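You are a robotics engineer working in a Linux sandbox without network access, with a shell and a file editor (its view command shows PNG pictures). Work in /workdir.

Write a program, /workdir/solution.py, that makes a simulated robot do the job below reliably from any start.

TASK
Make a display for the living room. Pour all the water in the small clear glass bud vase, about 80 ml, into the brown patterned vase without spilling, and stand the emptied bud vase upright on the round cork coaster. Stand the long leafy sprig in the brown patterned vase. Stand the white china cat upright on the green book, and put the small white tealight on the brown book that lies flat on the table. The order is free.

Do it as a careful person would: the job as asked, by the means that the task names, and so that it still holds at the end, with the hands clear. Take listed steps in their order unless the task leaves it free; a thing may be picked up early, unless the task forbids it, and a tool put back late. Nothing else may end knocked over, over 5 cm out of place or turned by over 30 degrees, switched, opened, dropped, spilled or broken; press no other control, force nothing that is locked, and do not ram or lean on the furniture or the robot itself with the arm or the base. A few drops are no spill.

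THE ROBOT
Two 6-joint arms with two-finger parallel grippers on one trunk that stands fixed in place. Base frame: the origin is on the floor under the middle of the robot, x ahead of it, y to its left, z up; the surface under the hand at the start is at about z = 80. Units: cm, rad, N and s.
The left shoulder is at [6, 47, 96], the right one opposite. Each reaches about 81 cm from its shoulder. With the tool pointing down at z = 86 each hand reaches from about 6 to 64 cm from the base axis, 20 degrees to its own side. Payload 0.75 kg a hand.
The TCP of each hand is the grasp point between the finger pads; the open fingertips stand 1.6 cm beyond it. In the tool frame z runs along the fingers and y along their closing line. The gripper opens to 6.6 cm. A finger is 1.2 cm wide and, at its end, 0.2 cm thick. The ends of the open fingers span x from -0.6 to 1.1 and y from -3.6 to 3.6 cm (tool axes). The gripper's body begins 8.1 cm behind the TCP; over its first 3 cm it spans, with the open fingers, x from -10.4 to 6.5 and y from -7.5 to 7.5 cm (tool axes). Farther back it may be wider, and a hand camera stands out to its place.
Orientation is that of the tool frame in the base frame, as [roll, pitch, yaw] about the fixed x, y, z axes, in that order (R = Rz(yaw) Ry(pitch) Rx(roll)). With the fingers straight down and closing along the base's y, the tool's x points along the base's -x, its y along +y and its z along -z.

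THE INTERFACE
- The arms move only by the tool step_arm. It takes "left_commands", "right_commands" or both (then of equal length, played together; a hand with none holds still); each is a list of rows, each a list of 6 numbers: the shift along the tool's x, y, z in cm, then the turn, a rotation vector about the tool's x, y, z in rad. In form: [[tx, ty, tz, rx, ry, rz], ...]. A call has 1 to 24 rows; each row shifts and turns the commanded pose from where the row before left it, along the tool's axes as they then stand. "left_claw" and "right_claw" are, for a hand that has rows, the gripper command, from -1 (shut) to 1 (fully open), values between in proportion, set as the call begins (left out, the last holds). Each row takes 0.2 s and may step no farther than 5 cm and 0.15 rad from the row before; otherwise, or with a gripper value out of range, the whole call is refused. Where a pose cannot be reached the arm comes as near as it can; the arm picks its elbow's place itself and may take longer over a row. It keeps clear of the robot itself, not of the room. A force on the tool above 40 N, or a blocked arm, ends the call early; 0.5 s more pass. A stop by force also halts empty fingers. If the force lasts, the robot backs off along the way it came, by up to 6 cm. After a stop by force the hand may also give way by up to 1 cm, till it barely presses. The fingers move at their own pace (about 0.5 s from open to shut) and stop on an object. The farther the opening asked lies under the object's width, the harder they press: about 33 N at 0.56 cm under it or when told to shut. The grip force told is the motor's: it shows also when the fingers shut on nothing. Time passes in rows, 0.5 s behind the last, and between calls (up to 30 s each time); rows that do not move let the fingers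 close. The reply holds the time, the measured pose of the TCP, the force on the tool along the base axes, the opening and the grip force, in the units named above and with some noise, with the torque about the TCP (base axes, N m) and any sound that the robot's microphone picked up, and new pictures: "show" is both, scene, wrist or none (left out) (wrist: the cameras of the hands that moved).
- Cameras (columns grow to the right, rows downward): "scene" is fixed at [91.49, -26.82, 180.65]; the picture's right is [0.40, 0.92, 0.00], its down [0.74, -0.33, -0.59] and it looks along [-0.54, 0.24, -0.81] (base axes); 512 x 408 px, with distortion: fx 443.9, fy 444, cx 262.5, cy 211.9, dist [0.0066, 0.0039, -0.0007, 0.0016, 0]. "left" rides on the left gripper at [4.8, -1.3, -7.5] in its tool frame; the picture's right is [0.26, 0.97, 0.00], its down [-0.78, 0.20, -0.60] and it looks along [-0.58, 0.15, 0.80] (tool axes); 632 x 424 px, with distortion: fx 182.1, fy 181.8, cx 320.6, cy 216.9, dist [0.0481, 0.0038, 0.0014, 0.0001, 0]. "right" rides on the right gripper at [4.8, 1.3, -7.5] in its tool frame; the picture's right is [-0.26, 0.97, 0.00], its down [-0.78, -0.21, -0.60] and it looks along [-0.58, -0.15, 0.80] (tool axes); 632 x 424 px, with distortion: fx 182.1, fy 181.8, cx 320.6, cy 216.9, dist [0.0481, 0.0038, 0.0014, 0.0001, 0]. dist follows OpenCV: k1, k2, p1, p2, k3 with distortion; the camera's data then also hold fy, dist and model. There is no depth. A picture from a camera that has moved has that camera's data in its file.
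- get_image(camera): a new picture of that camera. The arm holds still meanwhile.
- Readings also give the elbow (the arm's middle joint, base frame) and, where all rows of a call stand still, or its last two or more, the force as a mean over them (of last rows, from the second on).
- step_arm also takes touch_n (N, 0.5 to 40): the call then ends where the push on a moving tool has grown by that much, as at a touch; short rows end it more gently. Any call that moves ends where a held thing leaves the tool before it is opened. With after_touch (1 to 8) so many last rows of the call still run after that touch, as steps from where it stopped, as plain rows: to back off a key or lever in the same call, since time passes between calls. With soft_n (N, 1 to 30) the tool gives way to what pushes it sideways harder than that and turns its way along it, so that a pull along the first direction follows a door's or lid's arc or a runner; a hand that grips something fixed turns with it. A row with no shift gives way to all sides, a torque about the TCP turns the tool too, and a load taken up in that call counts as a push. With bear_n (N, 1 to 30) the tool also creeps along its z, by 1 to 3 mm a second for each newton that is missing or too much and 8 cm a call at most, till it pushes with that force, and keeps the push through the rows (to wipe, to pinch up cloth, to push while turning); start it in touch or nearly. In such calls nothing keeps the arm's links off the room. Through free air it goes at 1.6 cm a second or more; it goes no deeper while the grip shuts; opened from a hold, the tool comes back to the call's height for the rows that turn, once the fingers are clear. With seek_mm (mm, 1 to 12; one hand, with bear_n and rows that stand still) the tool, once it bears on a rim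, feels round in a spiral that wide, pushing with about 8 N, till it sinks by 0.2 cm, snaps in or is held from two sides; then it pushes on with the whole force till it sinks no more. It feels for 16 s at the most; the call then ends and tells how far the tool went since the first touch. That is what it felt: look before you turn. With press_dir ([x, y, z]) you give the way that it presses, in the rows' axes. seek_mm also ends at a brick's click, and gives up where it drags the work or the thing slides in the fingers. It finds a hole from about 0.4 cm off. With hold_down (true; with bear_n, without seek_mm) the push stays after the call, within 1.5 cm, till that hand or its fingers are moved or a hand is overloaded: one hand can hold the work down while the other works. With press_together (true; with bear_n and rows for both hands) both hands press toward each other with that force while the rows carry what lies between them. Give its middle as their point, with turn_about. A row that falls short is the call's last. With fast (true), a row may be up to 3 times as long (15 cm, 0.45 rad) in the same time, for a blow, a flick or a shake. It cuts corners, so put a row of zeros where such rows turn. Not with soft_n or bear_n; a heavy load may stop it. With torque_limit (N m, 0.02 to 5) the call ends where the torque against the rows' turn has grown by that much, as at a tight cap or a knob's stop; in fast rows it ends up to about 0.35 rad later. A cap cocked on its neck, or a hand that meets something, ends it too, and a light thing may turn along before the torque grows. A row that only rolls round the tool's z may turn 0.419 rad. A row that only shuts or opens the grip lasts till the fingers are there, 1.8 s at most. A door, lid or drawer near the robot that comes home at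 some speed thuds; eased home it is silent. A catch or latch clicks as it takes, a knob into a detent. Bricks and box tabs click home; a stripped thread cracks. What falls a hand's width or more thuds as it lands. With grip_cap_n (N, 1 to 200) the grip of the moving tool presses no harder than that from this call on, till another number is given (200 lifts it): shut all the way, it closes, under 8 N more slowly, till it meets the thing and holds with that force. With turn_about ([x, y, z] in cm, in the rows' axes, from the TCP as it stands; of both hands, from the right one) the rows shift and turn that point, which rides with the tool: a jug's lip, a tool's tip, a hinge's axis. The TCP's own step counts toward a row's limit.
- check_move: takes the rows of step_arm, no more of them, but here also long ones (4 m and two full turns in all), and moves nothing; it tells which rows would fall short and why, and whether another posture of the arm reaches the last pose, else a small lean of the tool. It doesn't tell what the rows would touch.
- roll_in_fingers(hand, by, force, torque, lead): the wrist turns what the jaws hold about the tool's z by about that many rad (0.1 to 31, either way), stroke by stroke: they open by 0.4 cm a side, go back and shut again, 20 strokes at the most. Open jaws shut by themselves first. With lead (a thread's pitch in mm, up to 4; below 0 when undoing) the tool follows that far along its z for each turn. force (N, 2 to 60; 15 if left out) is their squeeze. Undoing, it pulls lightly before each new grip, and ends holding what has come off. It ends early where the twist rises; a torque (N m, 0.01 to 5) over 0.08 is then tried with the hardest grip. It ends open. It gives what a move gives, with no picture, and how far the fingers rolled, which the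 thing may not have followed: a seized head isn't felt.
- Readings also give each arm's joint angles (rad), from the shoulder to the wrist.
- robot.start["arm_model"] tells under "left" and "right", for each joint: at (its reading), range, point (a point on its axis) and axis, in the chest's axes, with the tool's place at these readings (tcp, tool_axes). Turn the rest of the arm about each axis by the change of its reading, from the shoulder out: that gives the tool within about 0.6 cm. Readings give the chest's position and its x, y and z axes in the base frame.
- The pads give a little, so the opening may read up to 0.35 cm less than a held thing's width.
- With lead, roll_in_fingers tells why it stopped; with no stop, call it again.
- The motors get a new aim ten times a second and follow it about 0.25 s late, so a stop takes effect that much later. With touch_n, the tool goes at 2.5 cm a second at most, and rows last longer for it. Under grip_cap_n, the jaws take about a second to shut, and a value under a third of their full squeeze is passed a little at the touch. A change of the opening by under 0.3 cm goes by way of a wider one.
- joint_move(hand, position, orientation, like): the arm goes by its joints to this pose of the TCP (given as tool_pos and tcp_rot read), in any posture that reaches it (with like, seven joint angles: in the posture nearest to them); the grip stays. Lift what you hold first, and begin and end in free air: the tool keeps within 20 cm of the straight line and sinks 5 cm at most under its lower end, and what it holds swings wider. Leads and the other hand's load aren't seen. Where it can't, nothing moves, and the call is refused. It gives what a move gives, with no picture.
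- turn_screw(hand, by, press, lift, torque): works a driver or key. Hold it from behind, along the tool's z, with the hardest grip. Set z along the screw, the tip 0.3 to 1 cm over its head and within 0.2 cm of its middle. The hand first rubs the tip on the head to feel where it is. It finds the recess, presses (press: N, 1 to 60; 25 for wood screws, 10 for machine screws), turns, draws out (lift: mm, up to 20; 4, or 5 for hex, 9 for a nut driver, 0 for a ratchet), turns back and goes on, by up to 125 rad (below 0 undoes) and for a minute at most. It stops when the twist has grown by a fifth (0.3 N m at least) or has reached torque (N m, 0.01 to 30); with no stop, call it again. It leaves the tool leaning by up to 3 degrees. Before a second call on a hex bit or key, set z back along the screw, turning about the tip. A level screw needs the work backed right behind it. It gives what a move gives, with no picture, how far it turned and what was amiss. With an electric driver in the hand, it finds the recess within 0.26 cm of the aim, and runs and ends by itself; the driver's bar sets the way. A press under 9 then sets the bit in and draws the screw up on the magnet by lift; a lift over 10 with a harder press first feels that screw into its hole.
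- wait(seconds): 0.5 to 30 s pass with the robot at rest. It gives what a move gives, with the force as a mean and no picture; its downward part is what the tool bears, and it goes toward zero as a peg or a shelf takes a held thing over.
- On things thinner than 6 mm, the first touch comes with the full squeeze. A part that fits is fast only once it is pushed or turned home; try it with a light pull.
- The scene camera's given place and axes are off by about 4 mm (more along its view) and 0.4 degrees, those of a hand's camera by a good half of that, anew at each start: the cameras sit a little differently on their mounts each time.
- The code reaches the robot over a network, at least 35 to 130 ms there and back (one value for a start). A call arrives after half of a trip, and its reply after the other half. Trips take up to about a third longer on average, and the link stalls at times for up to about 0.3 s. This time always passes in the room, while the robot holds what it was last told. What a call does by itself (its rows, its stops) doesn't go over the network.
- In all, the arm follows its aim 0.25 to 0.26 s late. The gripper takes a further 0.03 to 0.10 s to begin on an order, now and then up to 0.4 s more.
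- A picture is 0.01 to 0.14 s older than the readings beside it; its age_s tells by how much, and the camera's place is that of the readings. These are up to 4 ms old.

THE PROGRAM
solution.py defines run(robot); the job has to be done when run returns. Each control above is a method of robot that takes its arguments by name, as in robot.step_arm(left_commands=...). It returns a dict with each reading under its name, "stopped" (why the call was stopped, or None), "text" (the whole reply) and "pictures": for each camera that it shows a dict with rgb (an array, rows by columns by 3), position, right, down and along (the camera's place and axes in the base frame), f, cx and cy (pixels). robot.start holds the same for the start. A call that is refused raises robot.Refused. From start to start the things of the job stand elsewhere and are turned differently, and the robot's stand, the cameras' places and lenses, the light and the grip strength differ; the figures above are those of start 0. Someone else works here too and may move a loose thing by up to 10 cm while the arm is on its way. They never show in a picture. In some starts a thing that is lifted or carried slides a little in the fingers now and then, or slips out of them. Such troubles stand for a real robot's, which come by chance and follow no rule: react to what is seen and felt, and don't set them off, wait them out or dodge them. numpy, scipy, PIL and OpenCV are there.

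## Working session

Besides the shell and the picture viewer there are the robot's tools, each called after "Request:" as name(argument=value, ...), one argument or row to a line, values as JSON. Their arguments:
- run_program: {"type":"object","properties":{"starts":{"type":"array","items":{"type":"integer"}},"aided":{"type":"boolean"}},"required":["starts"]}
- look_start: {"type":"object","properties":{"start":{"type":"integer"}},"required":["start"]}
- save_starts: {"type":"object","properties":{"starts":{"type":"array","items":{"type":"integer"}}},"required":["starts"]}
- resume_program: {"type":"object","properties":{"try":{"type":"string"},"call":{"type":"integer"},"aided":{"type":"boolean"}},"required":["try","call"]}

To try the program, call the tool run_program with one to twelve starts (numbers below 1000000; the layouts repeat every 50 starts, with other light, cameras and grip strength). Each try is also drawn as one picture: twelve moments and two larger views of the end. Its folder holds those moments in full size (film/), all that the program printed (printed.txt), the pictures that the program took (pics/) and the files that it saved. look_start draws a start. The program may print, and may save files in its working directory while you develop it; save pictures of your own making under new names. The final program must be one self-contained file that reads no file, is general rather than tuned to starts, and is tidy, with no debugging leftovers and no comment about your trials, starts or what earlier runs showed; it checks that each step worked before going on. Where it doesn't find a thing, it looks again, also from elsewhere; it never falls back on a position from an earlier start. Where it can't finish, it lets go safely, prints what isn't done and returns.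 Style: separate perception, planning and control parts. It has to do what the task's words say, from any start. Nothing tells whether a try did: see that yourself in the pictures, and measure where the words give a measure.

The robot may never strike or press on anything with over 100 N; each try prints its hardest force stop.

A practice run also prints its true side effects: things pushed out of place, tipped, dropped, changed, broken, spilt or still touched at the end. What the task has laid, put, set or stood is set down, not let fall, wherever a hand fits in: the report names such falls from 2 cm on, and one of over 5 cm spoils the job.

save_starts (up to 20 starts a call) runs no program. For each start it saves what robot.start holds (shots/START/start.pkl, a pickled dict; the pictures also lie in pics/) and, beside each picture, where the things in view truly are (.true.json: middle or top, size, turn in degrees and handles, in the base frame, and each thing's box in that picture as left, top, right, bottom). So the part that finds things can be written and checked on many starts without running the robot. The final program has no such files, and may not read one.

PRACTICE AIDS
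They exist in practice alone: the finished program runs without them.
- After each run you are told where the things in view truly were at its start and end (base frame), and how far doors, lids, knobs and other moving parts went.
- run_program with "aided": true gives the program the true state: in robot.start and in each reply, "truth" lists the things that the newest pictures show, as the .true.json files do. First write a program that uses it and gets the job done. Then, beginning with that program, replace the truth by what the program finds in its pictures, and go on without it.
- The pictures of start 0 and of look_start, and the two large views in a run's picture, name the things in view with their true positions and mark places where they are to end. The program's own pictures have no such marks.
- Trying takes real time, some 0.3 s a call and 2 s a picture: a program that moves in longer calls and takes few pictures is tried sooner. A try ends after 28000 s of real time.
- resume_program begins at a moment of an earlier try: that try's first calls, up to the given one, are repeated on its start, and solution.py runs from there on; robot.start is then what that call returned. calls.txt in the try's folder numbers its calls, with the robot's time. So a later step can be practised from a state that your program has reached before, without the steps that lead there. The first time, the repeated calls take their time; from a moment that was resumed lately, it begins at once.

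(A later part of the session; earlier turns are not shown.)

View /workdir/view/a.png

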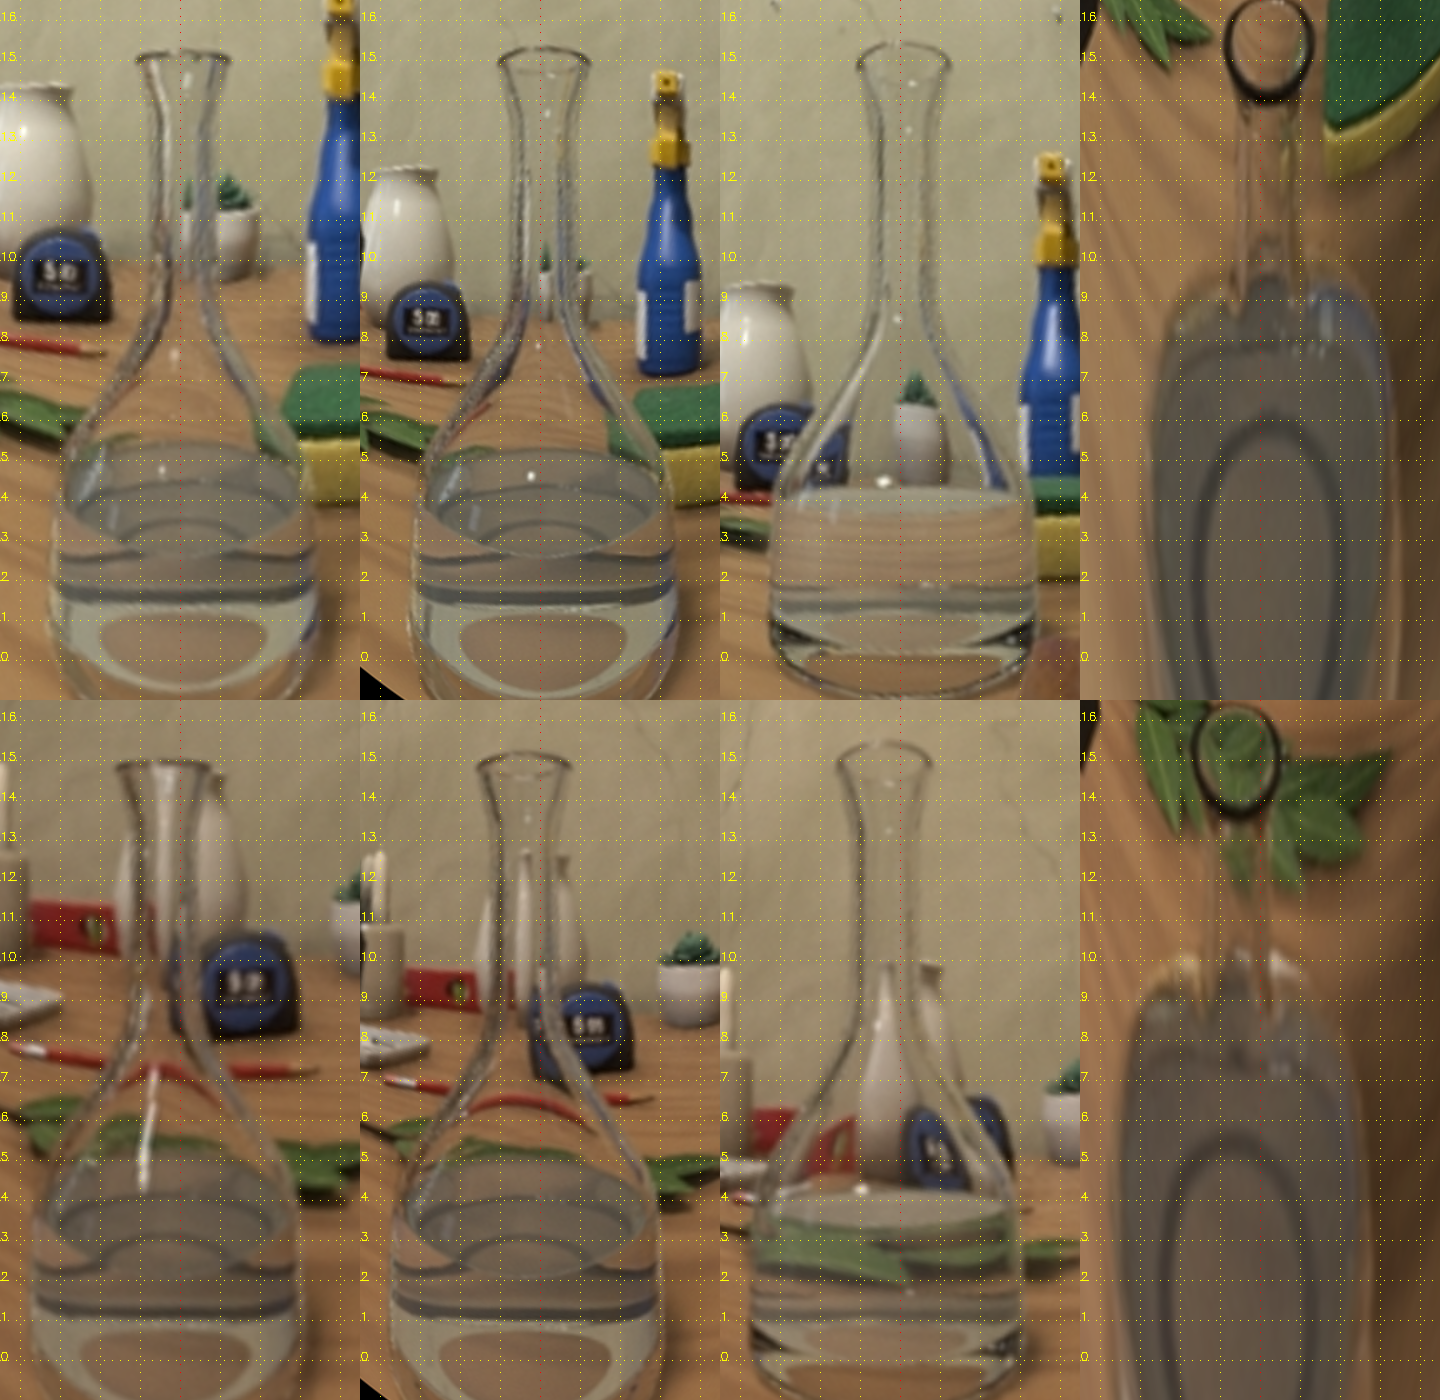

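```bash
cd /workdir && ls -la . src dev runs && wc -l src/* dev/*.py && cat src/a_geometry.py
```

```text
.:
total 84
drwxr-xr-x 10 agent agent  4096 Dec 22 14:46 .
drwxr-xr-x 22 root  root   4096 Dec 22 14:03 ..
drwxr-xr-x  2 agent agent  4096 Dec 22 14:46 __pycache__
drwxr-xr-x  2 agent agent  4096 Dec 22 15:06 dev
drwxr-xr-x  2 agent agent  4096 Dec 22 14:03 pics
drwxr-xr-x  9 agent agent  4096 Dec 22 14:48 runs
drwxr-xr-x 40 agent agent  4096 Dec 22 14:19 shots
-rw-r--r--  1 agent agent 38408 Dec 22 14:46 solution.py
drwxr-xr-x  2 agent agent  4096 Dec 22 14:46 src
drwxr-xr-x  3 agent agent  4096 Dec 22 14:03 start0
-rw-r--r--  1 agent agent   562 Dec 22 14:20 tools_truth.py
drwxr-xr-x  2 agent agent  4096 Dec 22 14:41 view

dev:
total 680
drwxr-xr-x  2 agent agent  4096 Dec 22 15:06 .
drwxr-xr-x 10 agent agent  4096 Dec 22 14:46 ..
-rw-r--r--  1 agent agent  4661 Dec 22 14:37 ba.py
-rw-r--r--  1 agent agent  2561 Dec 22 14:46 base_dev.py
-rw-r--r--  1 agent agent  1389 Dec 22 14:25 camlib.py
-rw-r--r--  1 agent agent  2086 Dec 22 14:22 exp1.py
-rw-r--r--  1 agent agent  1955 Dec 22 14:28 exp2.py
-rw-r--r--  1 agent agent  2102 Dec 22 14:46 exp3.py
-rw-r--r--  1 agent agent  2227 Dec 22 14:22 kin.py
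-rwxr-xr-x  1 agent agent   174 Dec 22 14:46 mk.sh
-rw-r--r--  1 agent agent   799 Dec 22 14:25 mos.py
-rw-r--r--  1 agent agent 21578 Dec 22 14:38 pts0.pkl
-rw-r--r--  1 agent agent 22274 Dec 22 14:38 pts2.pkl
-rw-r--r--  1 agent agent 21722 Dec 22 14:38 pts3.pkl
-rw-r--r--  1 agent agent 20762 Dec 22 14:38 pts5.pkl
-rw-r--r--  1 agent agent  4487 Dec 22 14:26 reg.py
-rw-r--r--  1 agent agent 44847 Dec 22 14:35 reg0.pkl
-rw-r--r--  1 agent agent 44847 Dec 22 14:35 reg2.pkl
-rw-r--r--  1 agent agent 44847 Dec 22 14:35 reg3.pkl
-rw-r--r--  1 agent agent 44847 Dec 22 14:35 reg5.pkl
-rw-r--r--  1 agent agent 64918 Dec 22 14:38 regb0.pkl
-rw-r--r--  1 agent agent 64918 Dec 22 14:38 regb2.pkl
-rw-r--r--  1 agent agent 64918 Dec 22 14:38 regb3.pkl
-rw-r--r--  1 agent agent 64918 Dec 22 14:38 regb5.pkl
-rw-r--r--  1 agent agent 38408 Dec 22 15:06 sol_exp3.py
-rw-r--r--  1 agent agent   974 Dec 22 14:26 t1.py
-rw-r--r--  1 agent agent   912 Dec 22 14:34 t2.py
-rw-r--r--  1 agent agent   549 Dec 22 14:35 t3.py
-rw-r--r--  1 agent agent  2312 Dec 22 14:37 t4.py
-rw-r--r--  1 agent agent  2158 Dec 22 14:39 t5.py
-rw-r--r--  1 agent agent  2523 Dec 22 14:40 t6.py
-rw-r--r--  1 agent agent  1024 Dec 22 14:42 t7.py
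-rw-r--r--  1 agent agent  1632 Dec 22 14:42 t8.py
-rw-r--r--  1 agent agent   388 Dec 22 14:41 th0.pkl
-rw-r--r--  1 agent agent   388 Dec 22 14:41 th2.pkl
-rw-r--r--  1 agent agent   388 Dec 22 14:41 th3.pkl
-rw-r--r--  1 agent agent   388 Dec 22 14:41 th5.pkl
-rw-r--r--  1 agent agent   376 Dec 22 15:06 v1.py
-rw-r--r--  1 agent agent  1133 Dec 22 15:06 v2.py

runs:
total 36
drwxr-xr-x  9 agent agent 4096 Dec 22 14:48 .
drwxr-xr-x 10 agent agent 4096 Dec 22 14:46 ..
drwxr-xr-x  4 agent agent 4096 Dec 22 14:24 003_start0
drwxr-xr-x  4 agent agent 4096 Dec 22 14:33 004_start0
drwxr-xr-x  4 agent agent 4096 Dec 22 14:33 004_start2
drwxr-xr-x  4 agent agent 4096 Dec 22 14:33 004_start3
drwxr-xr-x  4 agent agent 4096 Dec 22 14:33 004_start5
drwxr-xr-x  4 agent agent 4096 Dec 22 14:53 005_start3
drwxr-xr-x  4 agent agent 4096 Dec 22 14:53 005_start9

src:
total 52
drwxr-xr-x  2 agent agent  4096 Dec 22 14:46 .
drwxr-xr-x 10 agent agent  4096 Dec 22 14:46 ..
-rw-r--r--  1 agent agent  4580 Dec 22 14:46 a_geometry.py
-rw-r--r--  1 agent agent 14570 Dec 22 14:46 b_camera.py
-rw-r--r--  1 agent agent  8776 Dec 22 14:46 d_planning.py
-rw-r--r--  1 agent agent  5819 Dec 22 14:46 e_control.py
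   131 src/a_geometry.py
   272 src/b_camera.py
   177 src/d_planning.py
   128 src/e_control.py
    74 dev/ba.py
    47 dev/base_dev.py
    23 dev/camlib.py
    33 dev/exp1.py
    37 dev/exp2.py
    31 dev/exp3.py
    46 dev/kin.py
    14 dev/mos.py
    81 dev/reg.py
   786 dev/sol_exp3.py
    15 dev/t1.py
    17 dev/t2.py
     7 dev/t3.py
    29 dev/t4.py
    33 dev/t5.py
    39 dev/t6.py
    17 dev/t7.py
    24 dev/t8.py
     7 dev/v1.py
    20 dev/v2.py
  2088 total
import copy

import cv2
import numpy as np
from scipy.spatial.transform import Rotation

# =====================================================================================
# Geometry and kinematics
# =====================================================================================

SIDES = ("right", "left")
UP = np.array([0.0, 0.0, 1.0])
TABLE = 80.0
SHOULDER = {"right": np.array([6.0, -47.0, 96.0]), "left": np.array([6.0, 47.0, 96.0])}
INWARD = {"right": 1.0, "left": -1.0}
UPPER_ARM = np.array([5.955, 0.0, 30.0])
FOREARM = 30.0
HAND = 20.0
JOINT_LOW = np.array([-3.0, -1.75, 0.1, -2.95, -1.75, -2.95])
JOINT_HIGH = np.array([3.0, 1.18, 3.0, 2.95, 2.12, 2.95])
FULL_OPENING = 6.6


class Trouble(Exception):
    """A step of the job cannot be carried out."""


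def unit(v):
    v = np.asarray(v, float)
    return v / np.maximum(np.linalg.norm(v, axis=-1, keepdims=True), 1e-12)


def norm(v):
    return np.linalg.norm(v, axis=-1)


def at_height(xy, z):
    return np.array([xy[0], xy[1], z], float)


def heading(angle):
    return np.stack([np.cos(angle), np.sin(angle), np.zeros_like(angle)], -1)


def bearing(v):
    return np.arctan2(v[..., 1], v[..., 0])


def turn(axis, angle):
    """Rotation matrices about a coordinate axis (0, 1 or 2) for any array of angles."""
    angle = np.asarray(angle, float)
    m = np.zeros(angle.shape + (3, 3))
    i, j = (axis + 1) % 3, (axis + 2) % 3
    m[..., axis, axis] = 1
    m[..., i, i] = m[..., j, j] = np.cos(angle)
    m[..., j, i] = np.sin(angle)
    m[..., i, j] = -m[..., j, i]
    return m


def from_rotvec(v):
    return Rotation.from_rotvec(v).as_matrix()


def to_rotvec(m):
    return Rotation.from_matrix(m).as_rotvec()


def tool_axes(yaw, pitch, roll=0.0):
    """The tool heading along `yaw`, dipped by `pitch` below the level, rolled about its fingers."""
    return turn(2, yaw) @ turn(1, np.pi / 2 + np.asarray(pitch)) @ turn(2, roll)


def outward(side, point):
    """The heading from a shoulder to a point."""
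    return bearing(np.asarray(point)[..., :2] - SHOULDER[side][:2])


def link_frames(side, q):
    """Elbow and wrist points, and the axes of the forearm, the wrist link and the tool."""
    q = np.asarray(q, float)
    waist = turn(2, q[..., 0])
    elbow = SHOULDER[side] + waist @ turn(1, q[..., 1]) @ UPPER_ARM
    forearm = waist @ turn(1, q[..., 1] + q[..., 2]) @ turn(2, q[..., 3])
    wrist = elbow + FOREARM * forearm[..., 2]
    link = forearm @ turn(1, q[..., 4])
    return elbow, wrist, forearm, link, link @ turn(2, q[..., 5])


def forward(side, q):
    """Position and axes of the TCP for joint angles (any leading shape)."""
    _, wrist, _, _, axes = link_frames(side, q)
    return wrist + HAND * axes[..., 2], axes


def inverse(side, position, axes, near=None):
    """Elbow-up joint angles for TCP poses (any leading shape); NaN where out of reach.

    Of the two wrist postures the one nearer to `near` is taken.
    """
    near = np.zeros(6) if near is None else np.asarray(near)
    w = position - HAND * axes[..., 2] - SHOULDER[side]
    span, upper = np.maximum(norm(w), 1.0), norm(UPPER_ARM)
    waist = bearing(w)
    lean = np.arctan2(norm(w[..., :2]), w[..., 2])
    lift = lean - np.arccos(np.clip((upper**2 + span**2 - FOREARM**2) / (2 * upper * span), -1, 1))
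    fore = lean + np.arccos(np.clip((FOREARM**2 + span**2 - upper**2) / (2 * FOREARM * span), -1, 1))
    lift = lift - np.arctan2(UPPER_ARM[0], UPPER_ARM[2])
    m = np.swapaxes(turn(2, waist) @ turn(1, fore), -1, -2) @ axes
    options, costs = [], []
    for sign in (1.0, -1.0):
        bend = sign * np.arccos(np.clip(m[..., 2, 2], -1, 1))
        twist = np.arctan2(sign * m[..., 1, 2], sign * m[..., 0, 2])
        twist = np.where(np.abs(bend) < 1e-3, near[..., 3], twist)
        rest = np.swapaxes(turn(2, twist) @ turn(1, bend), -1, -2) @ m
        q = np.stack([waist, lift, fore - lift, twist, bend, bearing(rest[..., 0])], -1)
        valid = np.all((q >= JOINT_LOW) & (q <= JOINT_HIGH), -1) & (span < upper + FOREARM - 0.3)
        options.append(np.where(valid[..., None], q, np.nan))
        costs.append(np.where(valid, np.abs(twist - near[..., 3]), np.inf))
    return np.where((costs[0] <= costs[1])[..., None], options[0], options[1])


def from_reading(side, angles):
    """The six joint angles, signed alike for both arms, from the robot's list of seven."""
    s = INWARD[side]
    return np.delete(np.array(angles, float), 2) * [s, 1, 1, s, 1, s]


def to_reading(side, q):
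    s = INWARD[side]
    return np.insert(q * [s, 1, 1, s, 1, s], 2, 0.0).tolist()
```

```bash
cd /workdir && cat src/b_camera.py
```

```text
# =====================================================================================
# Perception: pictures and calibration
# =====================================================================================

# Cross-sections of one finger in tool axes: z, the least and greatest x, and the thickness.
FINGER = np.array([[1.6, -0.1, 0.9, 0.2], [0.0, -0.6, 1.3, 0.8], [-4.0, -1.9, 2.25, 2.1],
                   [-4.8, -2.2, 2.95, 2.6], [-6.0, -2.5, 2.95, 2.8], [-7.0, -2.5, 2.3, 2.8]])


class View:
    """A picture with its camera: `source` is "scene" or the side of the hand that carries it."""

    def __init__(self, source, picture, readings):
        self.source = source
        self.rgb = picture["rgb"]
        self.size = np.array(self.rgb.shape[1::-1])
        self.matrix = np.array([[picture["f"], 0, picture["cx"]],
                                [0, picture.get("fy", picture["f"]), picture["cy"]], [0, 0, 1.0]])
        self.dist = np.array(picture.get("dist", np.zeros(5)), float)
        u, _, vt = np.linalg.svd(np.array([picture["right"], picture["down"], picture["along"]], float).T)
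        self.position, self.axes = np.array(picture["position"], float), u @ vt
        self.told = self.position, self.axes
        self.joints = {s: from_reading(s, readings[s + "_joint angles"]) for s in SIDES}
        self.openings = {s: readings[s + "_opening"] for s in SIDES}
        if source != "scene":
            self.tool = forward(source, self.joints[source])
        self.free = np.ones(self.rgb.shape[:2], np.uint8)

    def depth(self, points):
        return (np.asarray(points, float) - self.position) @ self.axes[:, 2]

    def project(self, points):
        local = (np.asarray(points, float) - self.position) @ self.axes
        z = np.maximum(local[..., 2], 1e-3)
        x, y = np.clip(local[..., 0] / z, -4, 4), np.clip(local[..., 1] / z, -4, 4)
        k1, k2, p1, p2, k3 = self.dist
        r2 = x * x + y * y
        gain = 1 + r2 * (k1 + r2 * (k2 + r2 * k3))
        u = x * gain + 2 * p1 * x * y + p2 * (r2 + 2 * x * x)
        v = y * gain + p1 * (r2 + 2 * y * y) + 2 * p2 * x * y
        pixels = np.stack([u, v], -1) * np.diag(self.matrix)[:2] + self.matrix[:2, 2]
        return np.where(local[..., 2:] > 1e-3, pixels, -1e4)

    def rays(self, pixels):
        pixels = np.asarray(pixels, float)
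        flat = cv2.undistortPointsIter(pixels.reshape(-1, 1, 2), self.matrix, self.dist, None, None,
                                       (cv2.TERM_CRITERIA_COUNT, 20, 0)).reshape(-1, 2)
        return unit(np.c_[flat, np.ones(len(flat))] @ self.axes.T).reshape(pixels.shape[:-1] + (3,))

    def on_level(self, pixels, z):
        rays = self.rays(pixels)
        return self.position + rays * (z - self.position[2]) / np.minimum(rays[..., 2:], -1e-6)

    def pixel_size(self, points):
        """How many cm a pixel spans at these points, across the line of sight."""
        distance = norm(np.asarray(points, float) - self.position)
        return np.sqrt(distance * np.maximum(self.depth(points), 1e-3)) / self.matrix[0, 0]

    def blot(self, mask, corners, margin=3):
        """Clear the picture of a convex body in `mask`."""
        corners = corners[self.depth(corners) > 0.05]
        if len(corners) >= 3:
            hull = cv2.convexHull(np.rint(self.project(corners)).astype(np.int32))
            cv2.fillConvexPoly(mask, hull, 0)
            cv2.polylines(mask, [hull], True, 0, 2 * margin)

    def mask_robot(self, offsets):
        """Mark the pixels that the robot's own arms and fingers cover."""
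        self.free = np.ones(self.rgb.shape[:2], np.uint8)
        for side in SIDES:
            q = self.joints[side] + offsets[side]
            position, axes = forward(side, q)
            for piece in finger_pieces(self.openings[side]):
                self.blot(self.free, position + piece @ axes.T)
            if side != self.source:
                for piece in arm_pieces(side, q):
                    self.blot(self.free, piece)


def sample(image, pixels, smooth=True):
    """The image's values at any array of pixel positions; zero outside of it."""
    flat = np.asarray(pixels, np.float32).reshape(-1, 2)
    padded = np.concatenate([flat, np.zeros((-len(flat) % 512, 2), np.float32)]).reshape(-1, 512, 2)
    values = cv2.remap(image, padded, None, cv2.INTER_LINEAR if smooth else cv2.INTER_NEAREST)
    return values.reshape((-1,) + image.shape[2:])[:len(flat)].reshape(np.shape(pixels)[:-1] + image.shape[2:])


def blur(image, sigma):
    return cv2.GaussianBlur(image, (0, 0), sigma)


def masked_blur(image, mask, sigma):
    weight = blur(mask, sigma) + 1e-4
    if image.ndim == 3:
        return blur(image * mask[..., None], sigma) / weight[..., None]
    return blur(image * mask, sigma) / weight


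def level_grid(x_range, y_range, step, z):
    x, y = np.meshgrid(np.arange(*x_range, step), np.arange(*y_range, step), indexing="ij")
    return np.stack([x, y, np.full_like(x, z)], -1)


class Calibration:
    """The errors of the joint readings and of the camera mounts, found by bundle adjustment.

    Parameters: shift and turn of the scene camera; then for each arm six joint offsets and
    the shift and turn of its camera in tool axes.
    """

    SPREAD = np.r_[[0.6] * 3, [0.008] * 3,
                   np.tile(np.r_[0.02, 0.01, 0.01, [0.06] * 3, [0.22] * 3, [0.004] * 3], 2)]

    def __init__(self):
        self.values = np.zeros(len(self.SPREAD))

    @property
    def offsets(self):
        return {side: self.values[6 + 12 * k:12 + 12 * k] for k, side in enumerate(SIDES)}

    @staticmethod
    def camera_pose(view, values):
        position, axes = view.told
        if view.source == "scene":
            return position + values[:3], from_rotvec(values[3:6]) @ axes
        own = values[6:].reshape(2, -1)[SIDES.index(view.source)]
        tcp, tool = forward(view.source, view.joints[view.source] + own[:6])
        read_tcp, read_tool = view.tool
        return (tcp + tool @ (read_tool.T @ (position - read_tcp) + own[6:9]),
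                tool @ from_rotvec(own[9:]) @ read_tool.T @ axes)

    def correct(self, view):
        view.position, view.axes = self.camera_pose(view, self.values)
        view.mask_robot(self.offsets)
        return view

    def fit(self, views):
        """Refine the parameters on pictures of the table; tell whether they now agree."""
        for step, search, tolerance in ((0.4, 16, 3.0), (0.2, 6, 1.0)):
            for view in views:
                self.correct(view)
            points, sightings = track_texture(views, step, search)
            if len(points) < 30:
                return False
            agreeing = self.adjust(views, points, *sightings, tolerance)
        for view in views:
            self.correct(view)
        sources = np.array([view.source for view in views])[sightings[0]]
        self.stats = [(len(agreeing[sources == s]), agreeing[sources == s].mean()) for s in ("scene",) + SIDES]
        return all(agreeing[sources == s].sum() >= 60 and agreeing[sources == s].mean() > 0.55 for s in SIDES)

    def pose_jacobian(self, views):
        poses = [self.camera_pose(view, self.values) for view in views]
        jacobian = np.zeros((len(views), 6, len(self.values)))
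        for n, (view, (position, axes)) in enumerate(zip(views, poses)):
            first = 0 if view.source == "scene" else 6 + 12 * SIDES.index(view.source)
            for k in range(first, first + (6 if view.source == "scene" else 12)):
                moved, turned = self.camera_pose(view, self.values + 1e-5 * np.eye(len(self.values))[k])
                jacobian[n, :, k] = np.r_[moved - position, to_rotvec(turned @ axes.T)] / 1e-5
        return np.array([p for p, _ in poses]), np.array([a for _, a in poses]), jacobian

    def adjust(self, views, points, view_of, point_of, rays, whiten, tolerance, rounds=14):
        """Robust Gauss-Newton over the parameters and the tracked points, most of which lie on the table."""
        count = len(self.values)
        for k in range(rounds):
            positions, axes, pose_jacobian = self.pose_jacobian(views)
            ray = np.einsum("nab,nb->na", axes[view_of], rays)
            slope = ray[:, :2] / ray[:, 2:]
            reach = ray * ((points[point_of, 2] - positions[view_of, 2]) / ray[:, 2])[:, None]
            error = np.einsum("nab,nb->na", whiten, (positions[view_of] + reach - points[point_of])[:, :2])
            motion = np.concatenate([np.tile(np.eye(3), (len(ray), 1, 1)), np.cross(reach[:, None], np.eye(3))], 2)
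            by_value = whiten @ (motion[:, :2] - slope[..., None] * motion[:, 2:]) @ pose_jacobian[view_of]
            by_point = whiten @ np.concatenate([np.tile(-np.eye(2), (len(ray), 1, 1)), slope[..., None]], 2)
            scale = tolerance * max(1.5, 10 * 0.7**k)
            weight = (1 + (error**2).sum(1) / scale**2) ** (-1.0 if k < rounds // 2 else -2.0)

            weighted = by_point.transpose(0, 2, 1) * weight[:, None, None]
            point_hessian = np.tile(0.05 * np.eye(3), (len(points), 1, 1))
            point_gradient, coupling = np.zeros((len(points), 3)), np.zeros((len(points), 3, count))
            np.add.at(point_hessian, point_of, weighted @ by_point)
            np.add.at(point_gradient, point_of, np.einsum("nab,nb->na", weighted, error))
            np.add.at(coupling, point_of, weighted @ by_value)
            height = points[:, 2] - TABLE
            band = tolerance * max(0.1, 0.6 * 0.75**k)
            pull = 0.1 + 0.5 / band**2 / (1 + (height / np.where(height > 0, band, 3 * band))**2)**2
            point_hessian[:, 2, 2] += pull
            point_gradient[:, 2] += pull * height

            solved = np.linalg.solve(point_hessian, np.concatenate([coupling, point_gradient[..., None]], 2))
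            flat = (by_value * weight[:, None, None]).reshape(-1, count).T
            reduced = coupling.reshape(-1, count).T @ solved.reshape(-1, count + 1)
            hessian = flat @ by_value.reshape(-1, count) - reduced[:, :-1] + np.diag(self.SPREAD**-2.0)
            gradient = flat @ error.ravel() - reduced[:, -1] + self.values / self.SPREAD**2
            change = -np.linalg.solve(hessian, gradient)
            self.values = self.values + change
            points = points - solved[..., -1] - solved[..., :-1] @ change
        self.points = points
        return weight > 0.3


def table_texture(view, grid):
    """The band-passed picture laid onto the table, and the cm that a pixel spans there (inf: not seen)."""
    pixels = view.project(grid)
    slant = norm(grid - view.position) / abs(view.position[2] - TABLE)
    footprint = view.pixel_size(grid) * slant
    seen = (sample(view.free, pixels, False) * (footprint < 0.7) * (slant < 3)).astype(np.float32)
    image = sample(np.log(view.rgb.astype(np.float32) + 12), pixels)
    detail = masked_blur(image, seen, 1.0) - masked_blur(image, seen, 4.0)
    grey = detail.mean(-1, keepdims=True)
    return (grey + 1.5 * (detail - grey)) * seen[..., None], np.where(seen > 0, footprint, np.inf)


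def track_texture(views, step, search, half=9):
    """Match patches of the table between views.

    Gives the patches' places and, for each sighting, the view, the patch, the ray in camera
    axes and a matrix that weighs an error by how sharply the patch shows it.
    """
    grid = level_grid((22, 95), (-66, 60), step, TABLE)
    textures, footprints = zip(*(table_texture(view, grid) for view in views))
    kernel = np.ones((2 * half + 5,) * 2, np.uint8)
    footprints = np.array([np.where(cv2.erode(np.isfinite(f).astype(np.uint8), kernel, borderValue=0), f, np.inf)
                           for f in footprints])
    sharpest = footprints.argmin(0)
    tensor = np.zeros(grid.shape[:2] + (3,), np.float32)
    for k, texture in enumerate(textures):
        gx, gy = np.gradient(texture, axis=(0, 1))
        products = np.stack([(gx * gx).sum(-1), (gx * gy).sum(-1), (gy * gy).sum(-1)], -1)
        tensor[sharpest == k] = cv2.blur(products, (2 * half + 1,) * 2)[sharpest == k]
    a, b, c = np.moveaxis(tensor, -1, 0)
    cornerness = ((a + c) / 2 - np.hypot((a - c) / 2, b)) * (np.isfinite(footprints).sum(0) >= 3)
    padded = [cv2.copyMakeBorder(t, *[search] * 4, cv2.BORDER_CONSTANT) for t in textures]

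    points, sightings, cell = [], [], int(2.8 / step)
    for top, left in np.ndindex(grid.shape[0] // cell, grid.shape[1] // cell):
        block = cornerness[top * cell:(top + 1) * cell, left * cell:(left + 1) * cell]
        if block.max() <= 0:
            continue
        i, j = np.add(np.unravel_index(block.argmax(), block.shape), (top * cell, left * cell))
        patch = textures[sharpest[i, j]][i - half:i + half + 1, j - half:j + half + 1]
        found = [(sharpest[i, j], np.zeros(2), 0.98)]
        for k in np.flatnonzero(np.isfinite(footprints[:, i, j])):
            if k != sharpest[i, j]:
                window = padded[k][i - half:i + half + 2 * search + 1, j - half:j + half + 2 * search + 1]
                shift, likeness = best_match(window, patch)
                if likeness > 0.65:
                    found.append((k, shift * step, likeness))
        if len(found) < 3:
            continue
        strength, directions = np.linalg.eigh(np.array([[a[i, j], b[i, j]], [b[i, j], c[i, j]]]) / (a + c)[i, j])
        whiten = (directions * np.sqrt(np.abs(np.where(strength < 0.12, 0.1 * strength, strength)))).T
        for k, shift, likeness in found:
            noise = 0.03 + 0.1 * footprints[k, i, j] + 0.15 * (1 - likeness)
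            ray = (grid[i, j] + np.r_[shift, 0] - views[k].position) @ views[k].axes
            sightings.append((k, len(points), ray, whiten / noise))
        points.append(grid[i, j])
    return np.array(points), [np.array(column) for column in zip(*sightings)]


def best_match(window, patch):
    """Where a patch fits best, from the window's middle and to a fraction of a pixel, and how well."""
    score = cv2.matchTemplate(window, patch, cv2.TM_CCOEFF_NORMED)
    _, peak, _, (j, i) = cv2.minMaxLoc(score)
    if not (0 < i < score.shape[0] - 1 and 0 < j < score.shape[1] - 1):
        return np.zeros(2), 0.0
    s = score[i - 1:i + 2, j - 1:j + 2]
    cross = (s[2, 2] + s[0, 0] - s[2, 0] - s[0, 2]) / 4
    curvature = [[2 * peak - s[2, 1] - s[0, 1] + 1e-3, -cross], [-cross, 2 * peak - s[1, 2] - s[1, 0] + 1e-3]]
    fraction = np.linalg.lstsq(curvature, [(s[2, 1] - s[0, 1]) / 2, (s[1, 2] - s[1, 0]) / 2], rcond=None)[0]
    return np.array([i, j]) - np.array(score.shape) // 2 + np.clip(fraction, -1, 1), peak
```

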